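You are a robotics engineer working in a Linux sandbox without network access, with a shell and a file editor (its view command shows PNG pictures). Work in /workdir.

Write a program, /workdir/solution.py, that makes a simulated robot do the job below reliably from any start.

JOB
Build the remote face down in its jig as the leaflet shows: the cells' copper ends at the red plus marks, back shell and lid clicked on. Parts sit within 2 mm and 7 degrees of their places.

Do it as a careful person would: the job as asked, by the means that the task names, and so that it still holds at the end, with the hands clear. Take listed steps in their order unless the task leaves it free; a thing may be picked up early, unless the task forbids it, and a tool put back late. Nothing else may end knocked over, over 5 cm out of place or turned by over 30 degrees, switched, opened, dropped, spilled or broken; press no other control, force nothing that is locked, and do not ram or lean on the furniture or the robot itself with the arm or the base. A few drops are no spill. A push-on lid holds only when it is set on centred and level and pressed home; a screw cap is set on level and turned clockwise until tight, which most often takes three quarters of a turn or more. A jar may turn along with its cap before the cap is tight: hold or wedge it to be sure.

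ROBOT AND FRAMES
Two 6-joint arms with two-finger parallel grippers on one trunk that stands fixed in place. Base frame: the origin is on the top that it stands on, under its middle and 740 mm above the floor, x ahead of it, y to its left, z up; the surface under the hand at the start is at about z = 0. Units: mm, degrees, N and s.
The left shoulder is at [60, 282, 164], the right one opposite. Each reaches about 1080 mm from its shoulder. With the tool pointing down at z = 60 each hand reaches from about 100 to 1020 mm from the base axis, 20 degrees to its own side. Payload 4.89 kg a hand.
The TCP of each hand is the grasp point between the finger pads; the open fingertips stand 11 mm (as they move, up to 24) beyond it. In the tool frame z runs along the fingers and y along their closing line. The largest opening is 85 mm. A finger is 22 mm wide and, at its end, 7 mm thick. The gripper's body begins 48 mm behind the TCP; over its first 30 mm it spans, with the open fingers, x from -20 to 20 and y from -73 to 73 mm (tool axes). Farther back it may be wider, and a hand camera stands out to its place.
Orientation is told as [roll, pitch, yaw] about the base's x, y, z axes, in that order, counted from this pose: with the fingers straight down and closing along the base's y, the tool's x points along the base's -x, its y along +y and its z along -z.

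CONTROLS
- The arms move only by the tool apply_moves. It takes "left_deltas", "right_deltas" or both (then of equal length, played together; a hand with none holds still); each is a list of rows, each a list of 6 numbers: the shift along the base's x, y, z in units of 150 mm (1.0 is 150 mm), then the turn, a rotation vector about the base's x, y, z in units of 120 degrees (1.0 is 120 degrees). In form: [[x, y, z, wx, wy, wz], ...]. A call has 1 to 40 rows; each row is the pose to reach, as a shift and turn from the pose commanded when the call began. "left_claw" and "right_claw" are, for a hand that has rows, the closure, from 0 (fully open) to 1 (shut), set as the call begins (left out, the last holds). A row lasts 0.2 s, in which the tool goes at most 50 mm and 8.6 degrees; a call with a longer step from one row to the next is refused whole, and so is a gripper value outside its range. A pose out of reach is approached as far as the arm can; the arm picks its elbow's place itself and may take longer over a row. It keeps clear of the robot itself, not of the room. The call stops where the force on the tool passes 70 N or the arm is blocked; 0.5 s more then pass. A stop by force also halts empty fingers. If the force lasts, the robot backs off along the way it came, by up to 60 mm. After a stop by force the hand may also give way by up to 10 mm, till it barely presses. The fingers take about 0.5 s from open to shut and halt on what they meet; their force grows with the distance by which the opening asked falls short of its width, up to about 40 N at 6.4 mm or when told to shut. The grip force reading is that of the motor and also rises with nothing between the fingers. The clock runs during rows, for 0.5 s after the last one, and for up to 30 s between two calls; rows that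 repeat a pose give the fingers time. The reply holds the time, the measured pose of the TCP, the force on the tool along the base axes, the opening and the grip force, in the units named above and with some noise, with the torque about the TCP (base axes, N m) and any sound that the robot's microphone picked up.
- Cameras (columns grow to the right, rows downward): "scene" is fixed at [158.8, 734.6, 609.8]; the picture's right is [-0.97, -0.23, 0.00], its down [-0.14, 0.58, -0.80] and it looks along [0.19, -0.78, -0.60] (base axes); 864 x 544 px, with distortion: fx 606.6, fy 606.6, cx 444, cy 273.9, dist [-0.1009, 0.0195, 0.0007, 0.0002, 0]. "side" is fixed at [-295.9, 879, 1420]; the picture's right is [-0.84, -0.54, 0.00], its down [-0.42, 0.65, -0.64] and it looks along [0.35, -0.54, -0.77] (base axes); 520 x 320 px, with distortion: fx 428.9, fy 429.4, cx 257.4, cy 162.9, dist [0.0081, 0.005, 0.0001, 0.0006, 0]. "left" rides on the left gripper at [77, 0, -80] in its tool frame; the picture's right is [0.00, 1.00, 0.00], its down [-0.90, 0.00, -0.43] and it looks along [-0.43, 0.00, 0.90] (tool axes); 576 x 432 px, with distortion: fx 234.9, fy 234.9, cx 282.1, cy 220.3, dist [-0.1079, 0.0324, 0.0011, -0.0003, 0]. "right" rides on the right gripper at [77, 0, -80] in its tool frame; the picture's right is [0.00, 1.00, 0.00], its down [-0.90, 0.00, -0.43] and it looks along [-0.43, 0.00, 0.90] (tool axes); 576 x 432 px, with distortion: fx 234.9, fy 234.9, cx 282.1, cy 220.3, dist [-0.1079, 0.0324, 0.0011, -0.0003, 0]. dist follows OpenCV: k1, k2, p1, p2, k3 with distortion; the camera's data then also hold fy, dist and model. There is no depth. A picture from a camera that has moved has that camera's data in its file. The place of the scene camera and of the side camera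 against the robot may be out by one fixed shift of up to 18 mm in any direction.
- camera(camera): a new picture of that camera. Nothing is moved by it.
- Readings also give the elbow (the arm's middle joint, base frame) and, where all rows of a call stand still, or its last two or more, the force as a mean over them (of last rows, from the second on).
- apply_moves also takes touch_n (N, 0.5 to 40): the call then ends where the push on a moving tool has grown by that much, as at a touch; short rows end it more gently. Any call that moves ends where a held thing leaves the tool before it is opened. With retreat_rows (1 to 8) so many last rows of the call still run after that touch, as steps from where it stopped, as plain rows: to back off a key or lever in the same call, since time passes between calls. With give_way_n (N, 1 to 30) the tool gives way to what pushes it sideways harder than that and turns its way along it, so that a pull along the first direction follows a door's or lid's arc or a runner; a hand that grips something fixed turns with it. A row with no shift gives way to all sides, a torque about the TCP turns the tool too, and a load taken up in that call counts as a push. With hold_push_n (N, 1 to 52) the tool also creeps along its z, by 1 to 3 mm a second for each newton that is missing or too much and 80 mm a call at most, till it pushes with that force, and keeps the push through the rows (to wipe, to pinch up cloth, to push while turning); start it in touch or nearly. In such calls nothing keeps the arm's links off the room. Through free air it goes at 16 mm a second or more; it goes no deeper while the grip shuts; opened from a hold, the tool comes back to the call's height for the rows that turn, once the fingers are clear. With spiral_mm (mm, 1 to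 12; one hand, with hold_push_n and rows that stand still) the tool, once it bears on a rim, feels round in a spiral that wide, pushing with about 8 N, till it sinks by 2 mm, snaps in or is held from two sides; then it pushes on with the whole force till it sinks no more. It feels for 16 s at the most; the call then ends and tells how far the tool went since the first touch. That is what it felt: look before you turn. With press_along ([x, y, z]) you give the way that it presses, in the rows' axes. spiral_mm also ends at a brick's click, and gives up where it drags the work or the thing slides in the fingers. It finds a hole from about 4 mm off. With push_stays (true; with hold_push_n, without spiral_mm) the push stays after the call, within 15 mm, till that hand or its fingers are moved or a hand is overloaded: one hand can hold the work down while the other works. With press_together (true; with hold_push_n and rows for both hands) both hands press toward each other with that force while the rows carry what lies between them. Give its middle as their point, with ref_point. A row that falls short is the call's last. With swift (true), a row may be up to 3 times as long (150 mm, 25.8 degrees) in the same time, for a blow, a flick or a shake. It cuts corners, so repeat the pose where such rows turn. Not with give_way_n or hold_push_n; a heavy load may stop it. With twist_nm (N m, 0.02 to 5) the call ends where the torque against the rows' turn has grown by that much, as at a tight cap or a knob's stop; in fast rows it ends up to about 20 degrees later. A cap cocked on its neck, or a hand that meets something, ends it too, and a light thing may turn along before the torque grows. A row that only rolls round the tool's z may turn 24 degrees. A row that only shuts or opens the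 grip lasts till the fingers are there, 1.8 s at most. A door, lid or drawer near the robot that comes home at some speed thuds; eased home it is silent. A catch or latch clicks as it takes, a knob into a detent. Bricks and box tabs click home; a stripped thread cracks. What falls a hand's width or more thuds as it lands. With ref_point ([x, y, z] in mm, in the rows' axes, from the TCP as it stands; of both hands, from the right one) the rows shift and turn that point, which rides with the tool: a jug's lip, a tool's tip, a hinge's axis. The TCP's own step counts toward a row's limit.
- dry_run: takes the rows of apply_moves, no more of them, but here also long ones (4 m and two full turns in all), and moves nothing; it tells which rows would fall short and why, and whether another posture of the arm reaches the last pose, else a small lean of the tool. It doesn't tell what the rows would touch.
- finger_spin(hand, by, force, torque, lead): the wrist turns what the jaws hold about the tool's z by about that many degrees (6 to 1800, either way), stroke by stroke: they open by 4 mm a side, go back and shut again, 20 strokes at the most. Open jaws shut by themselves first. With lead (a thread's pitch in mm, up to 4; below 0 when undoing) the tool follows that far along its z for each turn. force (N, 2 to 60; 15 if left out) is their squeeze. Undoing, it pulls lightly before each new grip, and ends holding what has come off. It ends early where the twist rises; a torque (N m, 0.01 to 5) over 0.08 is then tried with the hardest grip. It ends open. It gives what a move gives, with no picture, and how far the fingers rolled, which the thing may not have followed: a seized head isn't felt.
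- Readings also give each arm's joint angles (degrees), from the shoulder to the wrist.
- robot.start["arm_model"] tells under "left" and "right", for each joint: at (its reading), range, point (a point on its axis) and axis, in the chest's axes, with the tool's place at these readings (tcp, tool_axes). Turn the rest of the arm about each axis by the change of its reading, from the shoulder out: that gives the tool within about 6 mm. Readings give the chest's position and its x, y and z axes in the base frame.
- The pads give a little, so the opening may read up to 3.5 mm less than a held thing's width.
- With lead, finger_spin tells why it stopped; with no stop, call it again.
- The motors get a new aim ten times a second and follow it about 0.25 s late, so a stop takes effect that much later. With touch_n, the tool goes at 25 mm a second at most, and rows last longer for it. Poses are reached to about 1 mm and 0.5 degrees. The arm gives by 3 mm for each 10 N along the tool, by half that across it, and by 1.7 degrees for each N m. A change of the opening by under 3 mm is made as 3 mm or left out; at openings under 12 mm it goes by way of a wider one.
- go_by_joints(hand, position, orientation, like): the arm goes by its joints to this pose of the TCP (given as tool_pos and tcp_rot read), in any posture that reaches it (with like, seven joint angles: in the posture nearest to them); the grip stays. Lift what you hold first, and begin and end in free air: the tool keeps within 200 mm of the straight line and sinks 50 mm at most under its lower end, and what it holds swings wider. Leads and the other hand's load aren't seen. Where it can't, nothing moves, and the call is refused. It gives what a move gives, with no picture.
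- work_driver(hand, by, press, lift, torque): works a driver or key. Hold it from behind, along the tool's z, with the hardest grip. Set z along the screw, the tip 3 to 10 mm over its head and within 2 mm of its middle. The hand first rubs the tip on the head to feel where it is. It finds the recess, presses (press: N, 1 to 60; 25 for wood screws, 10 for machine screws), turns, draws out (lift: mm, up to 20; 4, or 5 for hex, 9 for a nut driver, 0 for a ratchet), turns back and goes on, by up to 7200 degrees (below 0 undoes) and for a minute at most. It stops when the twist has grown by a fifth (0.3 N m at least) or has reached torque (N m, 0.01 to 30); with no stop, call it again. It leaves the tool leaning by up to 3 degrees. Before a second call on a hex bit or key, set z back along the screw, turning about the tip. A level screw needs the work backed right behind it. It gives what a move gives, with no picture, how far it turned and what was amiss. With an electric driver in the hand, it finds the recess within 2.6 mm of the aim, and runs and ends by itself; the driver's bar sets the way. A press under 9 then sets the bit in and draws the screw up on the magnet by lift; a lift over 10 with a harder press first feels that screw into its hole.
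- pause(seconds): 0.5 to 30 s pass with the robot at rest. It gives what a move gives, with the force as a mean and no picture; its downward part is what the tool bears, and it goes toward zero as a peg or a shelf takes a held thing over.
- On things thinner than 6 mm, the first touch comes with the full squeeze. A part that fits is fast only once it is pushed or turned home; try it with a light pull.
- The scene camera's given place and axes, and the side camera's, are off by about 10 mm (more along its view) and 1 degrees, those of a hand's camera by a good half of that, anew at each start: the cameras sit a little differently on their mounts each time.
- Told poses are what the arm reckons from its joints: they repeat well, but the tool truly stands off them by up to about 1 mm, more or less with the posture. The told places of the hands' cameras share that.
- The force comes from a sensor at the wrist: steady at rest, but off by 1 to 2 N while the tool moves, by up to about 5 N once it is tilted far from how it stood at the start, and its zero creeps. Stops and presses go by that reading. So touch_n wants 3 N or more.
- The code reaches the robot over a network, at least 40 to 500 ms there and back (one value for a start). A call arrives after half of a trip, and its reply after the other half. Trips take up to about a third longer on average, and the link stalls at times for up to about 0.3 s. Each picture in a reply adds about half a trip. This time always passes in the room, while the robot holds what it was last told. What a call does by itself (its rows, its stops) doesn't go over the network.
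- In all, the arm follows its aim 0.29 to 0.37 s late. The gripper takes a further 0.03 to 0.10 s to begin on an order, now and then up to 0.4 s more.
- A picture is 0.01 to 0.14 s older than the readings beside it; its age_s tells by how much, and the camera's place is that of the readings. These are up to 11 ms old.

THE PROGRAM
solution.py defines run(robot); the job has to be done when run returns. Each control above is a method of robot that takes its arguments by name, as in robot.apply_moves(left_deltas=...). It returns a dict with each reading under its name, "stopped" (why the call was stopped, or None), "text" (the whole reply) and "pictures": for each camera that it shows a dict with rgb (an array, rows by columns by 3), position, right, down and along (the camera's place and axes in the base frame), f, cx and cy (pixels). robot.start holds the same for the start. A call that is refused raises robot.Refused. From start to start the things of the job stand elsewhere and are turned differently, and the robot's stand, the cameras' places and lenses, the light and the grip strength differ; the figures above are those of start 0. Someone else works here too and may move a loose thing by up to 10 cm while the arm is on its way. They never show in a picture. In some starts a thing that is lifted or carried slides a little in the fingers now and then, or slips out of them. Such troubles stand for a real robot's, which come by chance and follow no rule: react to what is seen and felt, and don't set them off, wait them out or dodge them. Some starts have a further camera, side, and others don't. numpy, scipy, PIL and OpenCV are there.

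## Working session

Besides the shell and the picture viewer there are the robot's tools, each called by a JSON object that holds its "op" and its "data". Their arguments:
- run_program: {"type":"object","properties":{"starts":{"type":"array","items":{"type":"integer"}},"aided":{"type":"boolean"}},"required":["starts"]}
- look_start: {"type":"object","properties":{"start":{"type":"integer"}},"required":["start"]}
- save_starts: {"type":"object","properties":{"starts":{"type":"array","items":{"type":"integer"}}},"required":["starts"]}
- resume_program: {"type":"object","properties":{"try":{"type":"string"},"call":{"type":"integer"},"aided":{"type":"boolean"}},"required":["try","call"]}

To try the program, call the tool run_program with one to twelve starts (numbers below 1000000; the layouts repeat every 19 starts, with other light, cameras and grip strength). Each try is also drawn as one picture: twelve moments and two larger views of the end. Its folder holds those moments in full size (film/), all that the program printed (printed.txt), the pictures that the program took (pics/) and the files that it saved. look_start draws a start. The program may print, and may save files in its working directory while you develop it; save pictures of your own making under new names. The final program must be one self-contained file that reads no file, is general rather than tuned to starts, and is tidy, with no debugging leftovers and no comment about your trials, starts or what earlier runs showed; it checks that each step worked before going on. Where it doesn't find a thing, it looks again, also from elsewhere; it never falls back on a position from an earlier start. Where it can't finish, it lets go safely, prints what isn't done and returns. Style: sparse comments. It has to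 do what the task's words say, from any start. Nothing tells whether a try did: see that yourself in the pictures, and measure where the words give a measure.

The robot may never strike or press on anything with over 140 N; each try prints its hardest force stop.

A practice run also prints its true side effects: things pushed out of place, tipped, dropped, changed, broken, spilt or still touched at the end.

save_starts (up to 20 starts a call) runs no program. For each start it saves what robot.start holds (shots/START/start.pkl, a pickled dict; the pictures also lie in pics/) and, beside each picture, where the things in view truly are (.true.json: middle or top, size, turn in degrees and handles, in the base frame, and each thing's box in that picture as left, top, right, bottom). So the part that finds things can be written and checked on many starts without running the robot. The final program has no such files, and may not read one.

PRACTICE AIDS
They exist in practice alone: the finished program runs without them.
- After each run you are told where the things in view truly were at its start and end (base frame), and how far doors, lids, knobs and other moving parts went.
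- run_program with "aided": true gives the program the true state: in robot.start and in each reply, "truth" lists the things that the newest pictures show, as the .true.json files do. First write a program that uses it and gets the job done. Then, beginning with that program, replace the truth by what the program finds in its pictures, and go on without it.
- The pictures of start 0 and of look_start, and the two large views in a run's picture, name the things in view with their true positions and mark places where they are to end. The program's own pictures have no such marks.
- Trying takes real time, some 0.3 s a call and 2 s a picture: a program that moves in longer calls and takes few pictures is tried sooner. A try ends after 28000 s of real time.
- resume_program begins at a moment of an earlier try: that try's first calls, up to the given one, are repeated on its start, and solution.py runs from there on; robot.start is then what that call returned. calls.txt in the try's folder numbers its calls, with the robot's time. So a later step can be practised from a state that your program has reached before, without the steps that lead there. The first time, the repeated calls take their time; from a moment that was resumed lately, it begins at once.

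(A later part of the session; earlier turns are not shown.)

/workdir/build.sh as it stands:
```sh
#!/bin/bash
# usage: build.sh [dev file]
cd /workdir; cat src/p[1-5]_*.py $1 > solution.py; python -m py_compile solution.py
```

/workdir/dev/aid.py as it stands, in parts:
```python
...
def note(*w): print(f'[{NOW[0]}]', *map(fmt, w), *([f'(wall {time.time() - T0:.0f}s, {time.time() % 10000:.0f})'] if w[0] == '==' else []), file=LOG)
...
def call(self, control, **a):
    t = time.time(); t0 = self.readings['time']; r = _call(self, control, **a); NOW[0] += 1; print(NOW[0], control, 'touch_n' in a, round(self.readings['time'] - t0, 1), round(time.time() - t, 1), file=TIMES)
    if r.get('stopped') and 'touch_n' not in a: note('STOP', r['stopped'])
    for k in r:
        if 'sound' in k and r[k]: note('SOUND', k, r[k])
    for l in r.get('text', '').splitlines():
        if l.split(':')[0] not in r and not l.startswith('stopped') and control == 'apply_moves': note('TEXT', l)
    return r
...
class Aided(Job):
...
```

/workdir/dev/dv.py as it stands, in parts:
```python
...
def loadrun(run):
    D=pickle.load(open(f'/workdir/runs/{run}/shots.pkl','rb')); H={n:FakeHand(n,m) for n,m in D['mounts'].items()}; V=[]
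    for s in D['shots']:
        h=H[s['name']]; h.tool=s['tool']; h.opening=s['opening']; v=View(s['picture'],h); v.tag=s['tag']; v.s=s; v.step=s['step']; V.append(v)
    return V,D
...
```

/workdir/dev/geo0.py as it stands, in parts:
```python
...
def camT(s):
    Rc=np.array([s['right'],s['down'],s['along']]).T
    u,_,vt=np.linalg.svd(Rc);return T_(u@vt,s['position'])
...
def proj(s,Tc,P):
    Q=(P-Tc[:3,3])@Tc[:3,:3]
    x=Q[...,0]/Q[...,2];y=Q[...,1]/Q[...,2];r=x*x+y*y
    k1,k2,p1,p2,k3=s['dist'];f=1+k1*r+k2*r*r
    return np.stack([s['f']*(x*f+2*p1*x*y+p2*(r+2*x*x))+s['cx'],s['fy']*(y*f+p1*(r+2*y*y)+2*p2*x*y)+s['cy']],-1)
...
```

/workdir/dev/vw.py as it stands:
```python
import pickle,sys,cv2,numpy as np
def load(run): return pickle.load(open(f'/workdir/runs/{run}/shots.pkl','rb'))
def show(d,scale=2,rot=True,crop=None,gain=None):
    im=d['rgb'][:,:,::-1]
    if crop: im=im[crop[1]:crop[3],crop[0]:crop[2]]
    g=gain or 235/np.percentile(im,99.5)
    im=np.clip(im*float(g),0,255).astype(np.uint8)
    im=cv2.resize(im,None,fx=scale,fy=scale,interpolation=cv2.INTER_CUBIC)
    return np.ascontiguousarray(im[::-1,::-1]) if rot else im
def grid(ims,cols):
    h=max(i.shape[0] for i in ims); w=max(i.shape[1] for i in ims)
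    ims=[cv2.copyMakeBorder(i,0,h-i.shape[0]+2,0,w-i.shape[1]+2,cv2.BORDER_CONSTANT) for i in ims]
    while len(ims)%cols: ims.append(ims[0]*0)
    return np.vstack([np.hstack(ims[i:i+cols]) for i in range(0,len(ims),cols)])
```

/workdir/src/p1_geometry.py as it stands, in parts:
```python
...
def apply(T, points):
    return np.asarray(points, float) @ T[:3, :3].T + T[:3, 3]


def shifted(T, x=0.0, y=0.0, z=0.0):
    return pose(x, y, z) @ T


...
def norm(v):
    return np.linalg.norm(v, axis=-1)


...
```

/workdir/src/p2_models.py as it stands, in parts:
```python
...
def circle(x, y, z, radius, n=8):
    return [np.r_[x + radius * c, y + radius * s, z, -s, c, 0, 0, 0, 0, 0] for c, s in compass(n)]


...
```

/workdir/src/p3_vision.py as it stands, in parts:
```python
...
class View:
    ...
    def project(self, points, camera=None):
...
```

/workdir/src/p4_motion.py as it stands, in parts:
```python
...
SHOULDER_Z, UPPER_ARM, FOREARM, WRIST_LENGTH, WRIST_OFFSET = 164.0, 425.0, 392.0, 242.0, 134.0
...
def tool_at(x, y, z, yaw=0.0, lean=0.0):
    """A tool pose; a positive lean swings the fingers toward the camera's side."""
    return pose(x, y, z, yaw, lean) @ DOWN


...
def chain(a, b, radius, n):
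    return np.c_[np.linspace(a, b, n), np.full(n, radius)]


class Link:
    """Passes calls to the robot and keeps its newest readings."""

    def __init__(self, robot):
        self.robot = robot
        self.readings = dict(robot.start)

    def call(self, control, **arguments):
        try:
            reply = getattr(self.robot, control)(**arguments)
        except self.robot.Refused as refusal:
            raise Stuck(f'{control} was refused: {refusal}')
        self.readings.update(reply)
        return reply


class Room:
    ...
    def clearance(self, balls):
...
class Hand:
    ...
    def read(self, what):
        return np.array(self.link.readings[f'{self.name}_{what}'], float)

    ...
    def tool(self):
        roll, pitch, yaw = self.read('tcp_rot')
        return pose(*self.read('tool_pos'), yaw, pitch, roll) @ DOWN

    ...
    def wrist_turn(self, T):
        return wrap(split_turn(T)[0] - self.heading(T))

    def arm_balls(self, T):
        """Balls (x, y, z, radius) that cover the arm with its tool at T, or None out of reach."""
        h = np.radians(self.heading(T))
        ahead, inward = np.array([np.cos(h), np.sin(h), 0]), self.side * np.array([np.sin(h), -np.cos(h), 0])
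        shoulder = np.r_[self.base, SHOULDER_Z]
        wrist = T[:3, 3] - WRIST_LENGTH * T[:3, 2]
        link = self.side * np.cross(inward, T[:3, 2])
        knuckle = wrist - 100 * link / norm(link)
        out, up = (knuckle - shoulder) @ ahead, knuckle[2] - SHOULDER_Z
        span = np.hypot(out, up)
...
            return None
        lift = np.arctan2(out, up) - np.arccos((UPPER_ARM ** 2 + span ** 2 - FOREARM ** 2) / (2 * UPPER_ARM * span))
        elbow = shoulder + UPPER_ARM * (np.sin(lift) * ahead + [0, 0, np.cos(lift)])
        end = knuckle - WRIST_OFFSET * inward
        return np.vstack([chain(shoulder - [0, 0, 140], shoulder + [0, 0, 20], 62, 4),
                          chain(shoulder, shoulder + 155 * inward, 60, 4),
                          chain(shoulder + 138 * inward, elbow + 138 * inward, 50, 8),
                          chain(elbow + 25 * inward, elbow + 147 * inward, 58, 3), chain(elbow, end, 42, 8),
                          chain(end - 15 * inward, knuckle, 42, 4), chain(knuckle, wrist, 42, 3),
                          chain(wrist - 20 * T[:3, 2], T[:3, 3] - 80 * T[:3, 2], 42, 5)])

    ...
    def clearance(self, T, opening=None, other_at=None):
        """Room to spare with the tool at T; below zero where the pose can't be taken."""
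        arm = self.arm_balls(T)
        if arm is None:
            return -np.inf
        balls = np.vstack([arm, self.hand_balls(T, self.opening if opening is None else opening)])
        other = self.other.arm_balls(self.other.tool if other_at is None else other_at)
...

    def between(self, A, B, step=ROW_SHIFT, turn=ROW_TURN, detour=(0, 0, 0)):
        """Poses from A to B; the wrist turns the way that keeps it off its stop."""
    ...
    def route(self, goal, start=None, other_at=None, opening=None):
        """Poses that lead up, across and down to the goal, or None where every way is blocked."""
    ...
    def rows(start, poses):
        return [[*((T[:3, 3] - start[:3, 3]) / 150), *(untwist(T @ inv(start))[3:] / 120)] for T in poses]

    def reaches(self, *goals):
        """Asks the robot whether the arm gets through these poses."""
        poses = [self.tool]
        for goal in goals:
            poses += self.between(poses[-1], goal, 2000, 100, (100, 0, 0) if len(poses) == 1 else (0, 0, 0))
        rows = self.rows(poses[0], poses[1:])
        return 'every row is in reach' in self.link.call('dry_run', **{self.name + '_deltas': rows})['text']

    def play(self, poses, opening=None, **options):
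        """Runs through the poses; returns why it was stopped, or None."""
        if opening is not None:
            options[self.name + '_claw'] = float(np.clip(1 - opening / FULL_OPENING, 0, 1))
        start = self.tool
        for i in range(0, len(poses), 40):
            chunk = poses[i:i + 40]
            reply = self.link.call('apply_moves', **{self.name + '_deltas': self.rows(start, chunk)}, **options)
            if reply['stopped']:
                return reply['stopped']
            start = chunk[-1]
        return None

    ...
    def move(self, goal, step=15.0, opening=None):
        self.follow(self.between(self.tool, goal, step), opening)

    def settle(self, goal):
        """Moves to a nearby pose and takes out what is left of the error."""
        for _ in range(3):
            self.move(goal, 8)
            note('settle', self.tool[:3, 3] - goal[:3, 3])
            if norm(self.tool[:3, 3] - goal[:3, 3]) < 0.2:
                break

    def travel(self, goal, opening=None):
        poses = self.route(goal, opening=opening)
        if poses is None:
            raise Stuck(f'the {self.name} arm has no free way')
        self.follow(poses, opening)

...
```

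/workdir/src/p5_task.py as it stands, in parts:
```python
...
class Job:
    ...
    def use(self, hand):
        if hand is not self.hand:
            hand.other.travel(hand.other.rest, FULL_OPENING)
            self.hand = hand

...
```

View /workdir/runs/011_start0/film.png

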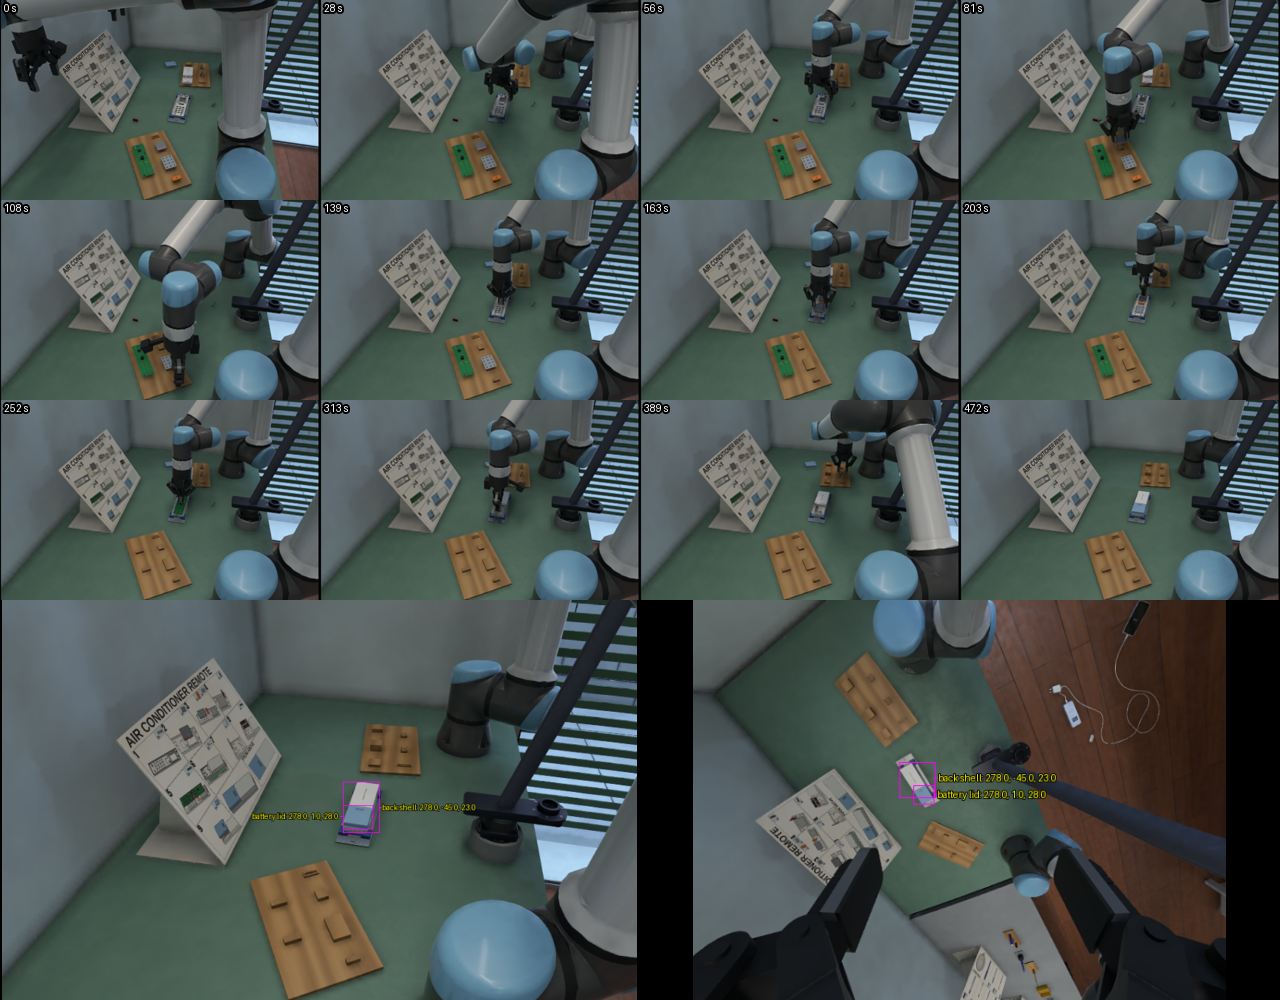

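```bash
cd /workdir; python - <<'E'
import numpy as np
L=[l.split() for l in open('runs/011_start0/times.txt')]
for key in (('camera','False'),('dry_run','False'),('apply_moves','False'),('apply_moves','True')):
    a=np.array([(float(l[3]),float(l[4])) for l in L if (l[1],l[2])==key]); print(key,len(a),a.sum(0))
print(' | '.join(' '.join([l[0],l[1][0],l[3],l[4]]) for l in L[10:60]))
print(' | '.join(' '.join([l[0],l[1][0],l[3],l[4]]) for l in L[275:303]))
E
sed -n 186,191p runs/011_start0/calls.txt; ls runs/011_start0; grep -h "settle" runs/011_start10/log.txt | tail -3; tail -4 runs/011_start10/calls.txt; grep -v "jig_in\|settle" runs/011_start7/log.txt | grep "down\|press \|==" | cut -c1-120 | tail -12
```

```text
('camera', 'False') 92 [  0.  195.9]
('dry_run', 'False') 10 [ 0.  12.1]
('apply_moves', 'False') 171 [ 408.9 1165.5]
('apply_moves', 'True') 30 [ 62.7 326.9]
11 c 0.0 1.4 | 12 a 5.5 10.8 | 13 c 0.0 1.9 | 14 a 4.6 8.4 | 15 c 0.0 1.7 | 16 a 2.8 4.1 | 17 c 0.0 2.3 | 18 a 4.9 11.4 | 19 a 3.9 10.0 | 20 c 0.0 2.2 | 21 a 3.1 6.6 | 22 c 0.0 1.9 | 23 a 3.8 6.1 | 24 c 0.0 2.8 | 25 a 5.5 7.7 | 26 c 0.0 2.0 | 27 a 4.7 8.6 | 28 c 0.0 1.8 | 29 a 2.8 5.7 | 30 c 0.0 2.4 | 31 d 0.0 1.2 | 32 a 6.8 11.9 | 33 c 0.0 2.4 | 34 a 3.7 7.9 | 35 c 0.0 1.5 | 36 a 1.8 3.1 | 37 a 1.7 5.0 | 38 a 1.4 5.8 | 39 c 0.0 1.7 | 40 a 2.3 6.0 | 41 c 0.0 2.7 | 42 a 4.5 14.5 | 43 c 0.0 1.6 | 44 a 1.7 3.4 | 45 a 1.2 5.1 | 46 a 1.3 3.8 | 47 a 1.2 3.6 | 48 c 0.0 1.7 | 49 a 1.9 3.0 | 50 a 1.6 4.5 | 51 a 1.5 3.0 | 52 c 0.0 1.5 | 53 a 1.8 3.1 | 54 a 2.2 5.4 | 55 a 1.2 4.4 | 56 a 1.5 3.0 | 57 c 0.0 1.7 | 58 d 0.0 1.2 | 59 a 4.6 6.1 | 60 c 0.0 2.4
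276 d 0.0 1.0 | 277 a 6.8 15.3 | 278 c 0.0 1.9 | 279 a 3.7 8.7 | 280 c 0.0 2.6 | 281 a 1.7 3.3 | 282 a 1.8 4.4 | 283 a 2.1 7.5 | 284 c 0.0 2.2 | 285 a 2.6 7.6 | 286 c 0.0 1.8 | 287 a 5.7 21.3 | 288 c 0.0 1.9 | 289 a 1.7 9.9 | 290 a 1.3 4.2 | 291 a 1.2 9.9 | 292 a 2.0 24.0 | 293 c 0.0 3.0 | 294 a 1.9 7.5 | 295 a 1.6 5.9 | 296 a 1.3 4.1 | 297 c 0.0 1.7 | 298 a 1.6 3.8 | 299 a 3.6 29.7 | 300 a 1.3 10.3 | 301 a 1.2 4.1 | 302 c 0.0 1.9 | 303 a 5.1 11.9
186 285.3 s apply_moves
187 285.6 s camera
188 287.1 s apply_moves
189 290.5 s apply_moves
190 291.8 s apply_moves
191 293.0 s apply_moves
calls.txt
film
film.png
log.txt
pics
printed.txt
shots.pkl
solution.py
times.txt
[98] settle [-0.3  -0.09 -0.06]
[99] settle [-0.4  -0.29 -0.16]
[100] settle [1.2  0.51 0.94]
98 159.6 s apply_moves
99 160.8 s apply_moves
100 162.1 s apply_moves
101 163.8 s apply_moves
[128] down True [ 0.29 -0.12  2.06  0.17 -0.01 -0.16] [-0.5 -0.3  1. ]
[135] press True 0.12 [-0.4  0.1  0.4]
[138] == circuit board (wall 652s, 1879)
[155] down False [-0.2  -0.19 -0.04 -0.46  0.21 -0.1 ] [-1.1 -0.4  3.3]
[162] press True 0.14 [-0.4  0.   1.2]
[165] == back shell (wall 789s, 2016)
[182] down True [-0.15 -0.36  8.06 -0.21  0.41  0.07] [-2.5  0.1  1.9]
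[189] press True 0.10 [-1.4  1.2  4.4]
[192] == contact plate (wall 981s, 2208)
[209] down False [-0.36 -0.11 -0.26 -0.17 -0.11 -0.14] [0.6 2.2 0.3]
[216] press True -0.74 [-0.3  0.2  1.5]
[219] == cell (wall 1122s, 2350)
```

View /workdir/runs/011_start10/film/11_164s.png

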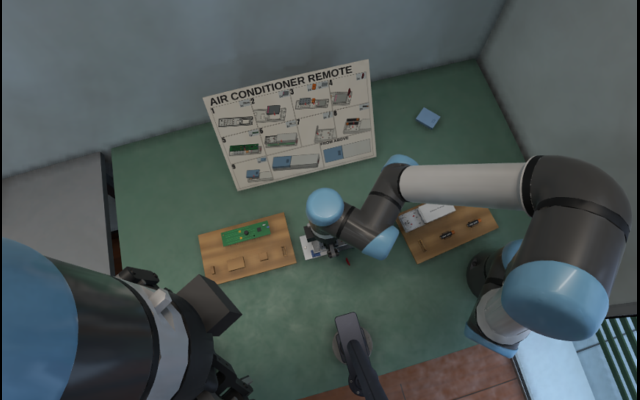

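```bash
cd /workdir; cat > dev/x2.py <<'E'
def run(robot):
    job = Aided(robot); L, R = job.left, job.right; link = job.link
    for hand in (L, R):
        hand.move(shifted(hand.tool, z=max(0.0, 340 - hand.tool[2, 3])), 40); hand.move(tool_at(380, 250 * hand.side, 340), 40)
    job.use(R); R.travel(tool_at(280, -60, 80))
    rng = np.random.default_rng(0); cmd = np.zeros(3); p0 = R.tool[:3, 3]
    def go(d, n=1, rest=1, **o):
        nonlocal cmd
        d = np.array(d, float); rows = [[*(d * (i + 1) / n / 150), 0, 0, 0] for i in range(n)]
        link.call('apply_moves', right_deltas=rows + rows[-1:] * rest, **o); cmd = cmd + d
        return R.tool[:3, 3] - p0 - cmd
    def cam():
        p = link.call('camera', camera='right')['pictures']['right']; return p['position'] - apply(R.tool, [77, 0, -80])
    for i in range(3): note('still', go([0, 0, 0], 1, 1), 'cam-tool', cam())
    for i in range(8): note('x+0.3', go([.3, 0, 0]))
    for i in range(4): note('y+0.3', go([0, .3, 0]))
    for i in range(5):
        note('down5', go([0, 0, -5], 3, 1), 'cam-tool', cam() if i < 3 else '')
        if i < 3: note('   still', go([0, 0, 0], 1, 1))
    note('up', go([0, 0, 25], 3, 1))
    for i in range(4): note('down5 rest4', go([0, 0, -5], 3, 4))
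    R.travel(tool_at(300, -100, 120)); job.use(L)
    for yaw in (-95, 85):
        for via in ([], [tool_at(300, 0, 200, -90)]):
            poses = [L.tool]
            for g in via + [tool_at(218, -427, 80, yaw), tool_at(218, -427, 42, yaw)]: poses += L.between(poses[-1], g, 2000, 100)
            note(yaw, len(poses), L.clearance(poses[-1], 24), link.call('dry_run', left_deltas=L.rows(poses[0], poses[1:]))['text'])
E
./build.sh "dev/aid.py dev/x2.py"
```

```text
(no output)
```

{"op": "run_program", "data": {"starts": [7], "aided": true}}

```text
start 7: the program ran to its end; ended at 65 s after 46 calls; force stops 0; side effects: none; picture: runs/012_start7/film.png
truly, at the start (base frame, mm): display middle [263.0, 194.0, 19.0], turned -59.0 degrees; key mat middle [223.0, 260.0, 20.0], turned -59.0 degrees; orange power button middle [190.0, 316.0, 21.0], turned -59.0 degrees; red window middle [425.0, -105.0, 6.0], turned 105.0 degrees; circuit board middle [310.0, 260.0, 22.0], turned -59.0 degrees; contact plate middle [345.0, 40.0, 5.0], turned -156.0 degrees; small black cell middle [225.0, -342.0, 19.0], turned -95.0 degrees; small black cell middle [218.0, -427.0, 19.0], turned -95.0 degrees; back shell middle [302.0, -324.0, 19.0], turned -95.0 degrees; battery lid middle [502.0, -453.0, 6.0], turned 81.0 degrees; leaflet middle [614.0, -81.0, 133.0], turned -88.0 degrees; left parts board middle [271.0, 248.0, 9.0], turned -59.0 degrees; front shell middle [278.0, -45.0, 14.0], turned -90.0 degrees; right parts board middle [259.0, -365.0, 14.0], turned -95.0 degrees
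truly, at the end (base frame, mm): display middle [263.0, 194.0, 19.0], turned -59.0 degrees; key mat middle [223.0, 260.0, 20.0], turned -59.0 degrees; orange power button middle [190.0, 316.0, 21.0], turned -59.0 degrees; red window middle [425.0, -105.0, 6.0], turned 105.0 degrees; circuit board middle [310.0, 260.0, 22.0], turned -59.0 degrees; contact plate middle [345.0, 40.0, 5.0], turned -156.0 degrees; small black cell middle [225.0, -342.0, 19.0], turned -95.0 degrees; small black cell middle [218.0, -427.0, 19.0], turned -95.0 degrees; back shell middle [302.0, -324.0, 19.0], turned -95.0 degrees; battery lid middle [502.0, -453.0, 6.0], turned 81.0 degrees
```

```bash
cd /workdir; cut -c1-420 runs/012*/log.txt
```

```text
[8] still [ 0.3 -0.1  0.1] cam-tool [0.2  0.36 0.5 ]
[10] still [ 0.3 -0.1  0.1] cam-tool [0.2  0.36 0.5 ]
[12] still [ 0.3 -0.1  0.1] cam-tool [0.2  0.36 0.5 ]
[13] x+0.3 [ 0.  -0.1  0.1]
[14] x+0.3 [0.4 0.5 0. ]
[15] x+0.3 [0.1 0.5 0.1]
[16] x+0.3 [-0.3  0.5  0.1]
[17] x+0.3 [-0.6  0.5  0.1]
[18] x+0.3 [0.5 0.1 0. ]
[19] x+0.3 [0.2 0.1 0. ]
[20] x+0.3 [-0.1  0.1  0. ]
[21] y+0.3 [-0.1 -0.2  0. ]
[22] y+0.3 [-0.1 -0.5  0. ]
[23] y+0.3 [ 0.3  0.6 -0.1]
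[24] y+0.3 [0.3 0.3 0. ]
[26] down5 [0.4 0.5 0.6] cam-tool [ 0.1  -0.04  0.6 ]
[27]    still [0.3 0.4 0.6]
[29] down5 [0.4 0.4 0.3] cam-tool [0.2  0.16 0.4 ]
[30]    still [0.4 0.4 0.4]
[32] down5 [0.5 0.7 0.7] cam-tool [-0.1  -0.04  0.6 ]
[33]    still [0.5 0.7 0.8]
[34] down5 [0.5 0.4 0.5] cam-tool 
[35] down5 [0.3 0.6 1.1] cam-tool 
[36] up [0.1 0.5 0.1]
[37] down5 rest4 [0.2 0.5 0.8]
[38] down5 rest4 [0.2 0.6 0.4]
[39] down5 rest4 [0.3 0.7 0. ]
[40] down5 rest4 [0.3 0.7 0.8]
[43] -95 3 39.06 left hand would fall short: row 1, 2 (row 1: the arm would meet the other arm; short by 81.0 mm and 3.0 degrees; no clear posture reaches the last pose from here; it does with the tool turned by [-19.0, 23.0, 0.0] degrees about the base axes)
[44] -95 4 39.06 left hand would fall short: row 3 (row 3: the arm would meet the robot's body; short by 37.0 mm and 0.0 degrees; no clear posture reaches the last pose from here; it does with the tool turned by [-19.0, 23.0, 0.0] degrees about the base axes)
[45] 85 4 9.29 left hand would fall short: row 2, 3 (row 2: the arm would meet the other arm; short by 54.0 mm and 9.0 degrees; no clear posture reaches the last pose from here; it does with the tool turned by [-19.0, 23.0, 0.0] degrees about the base axes)
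[46] 85 5 9.29 left hand would fall short: row 4 (row 4: the arm would meet the robot's body; short by 37.0 mm and 0.0 degrees; no clear posture reaches the last pose from here; it does with the tool turned by [-19.0, 23.0, 0.0] degrees about the base axes)
```

```bash
cd /workdir
python - <<'E'
s=open('src/p4_motion.py').read()
s=s.replace("""        if span > UPPER_ARM + FOREARM - 6 or norm(wrist[:2] - self.base) < 242 or abs(self.wrist_turn(T)) > 170:
""","""        roll = np.degrees(np.arctan2(link @ T[:3, 1], -link @ T[:3, 0]))
        if span > UPPER_ARM + FOREARM - 6 or norm(wrist[:2] - self.base) < 242 or abs(roll) > 170 or norm(link) < 0.25:
""")
s=s.replace("""        if other is None:
            return self.room.clearance(balls)
        between = norm(balls[:, None, :3] - other[:, :3]) - balls[:, None, 3] - other[:, 3]
        return min(self.room.clearance(balls), between.min())
""","""        body = MAST if other is None else np.vstack([MAST, other])
        between = norm(balls[:, None, :3] - body[:, :3]) - balls[:, None, 3] - body[:, 3]
        return min(self.room.clearance(balls), between.min(), (arm[8:-5, 2] - arm[8:-5, 3]).min() - 25)
""")
s=s.replace("""class Link:""","""MAST = np.vstack([chain((0, 0, 20), (0, 0, 100), 60, 3), chain((-60, 0, 130), (-60, 0, 1000), 20, 30)])


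class Link:""")
a=s.index("    def reaches(self"); b=s.index("    def play(self")
s=s[:a]+'''    def reaches(self, *routes):
        """Asks the robot whether the arm gets along these routes."""
        poses = [T for route in routes for T in route[::-max(1, len(route) // 8)][::-1]]
        rows = self.rows(self.tool, poses)
        return 'every row is in reach' in self.link.call('dry_run', **{self.name + '_deltas': rows})['text']

'''+s[b:]
a=s.index("    def settle(self"); b=s.index("    def travel(self")
s=s[:a]+s[b:]
open('src/p4_motion.py','w').write(s)
E
cd dev; python - <<'E'
from dv import *
exec(open('../src/p5_task.py').read())
st=pickle.load(open('../shots/7/start.pkl','rb'))
class R: start=st
job=Job(R); h=job.left
for p in ((226,-416,41),(218,-427,80),(218,-427,42),(212,-380,41),(216,-332,41)):
    b=h.arm_balls(tool_at(*p,-90)); d=norm(b[:,:2])-b[:,3]; i=d.argmin(); print(p,d[i].round(1),b[i])
# where is the mast? triangulate from rest-pose pictures is not available; show survey views instead
V,D=loadrun('011_start0'); v=[x for x in V if x.tag=='high']
ims=[]
for x in v:
    im=np.clip(x.rgb[:,:,::-1]*220/np.percentile(x.rgb,99),0,255).astype(np.uint8).copy()
    for px in (0,-60):
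        for z in range(0,300,20):
            q=x.project(np.array([px,0,z*1.])); cv2.circle(im,tuple(q.astype(int).tolist()),1,(0,255,255) if px else (0,0,255),-1)
    ims.append(im[::-1,::-1])
s=pickle.load(open('../shots/0/start.pkl','rb'))
for cam in ('scene','side'):
    import geo0; p=s['pictures'][cam]; im=p['rgb'][:,:,::-1].copy()
    for px in (0,-60):
        for z in range(0,900,30):
            q=geo0.proj(p,geo0.camT(p),np.array([px,0,z*1.])); cv2.circle(im,tuple(q.astype(int).tolist()),1,(0,255,255) if px else (0,0,255),-1)
    ims.append(im[:432,-576:])
cv2.imwrite('../tmp/a.png',grid(ims,2))
E
```

```text
(226, -416, 41) -2.3 [ 47.96  28.4  384.77  58.  ]
(218, -427, 80) -6.8 [ 43.02  27.83 383.43  58.  ]
(218, -427, 42) -7.8 [ 44.89  22.56 373.87  58.  ]
(212, -380, 41) 7.5 [ 38.61  52.93 422.91  58.  ]
(216, -332, 41) 31.3 [ 36.94  81.35 458.99  58.  ]
```

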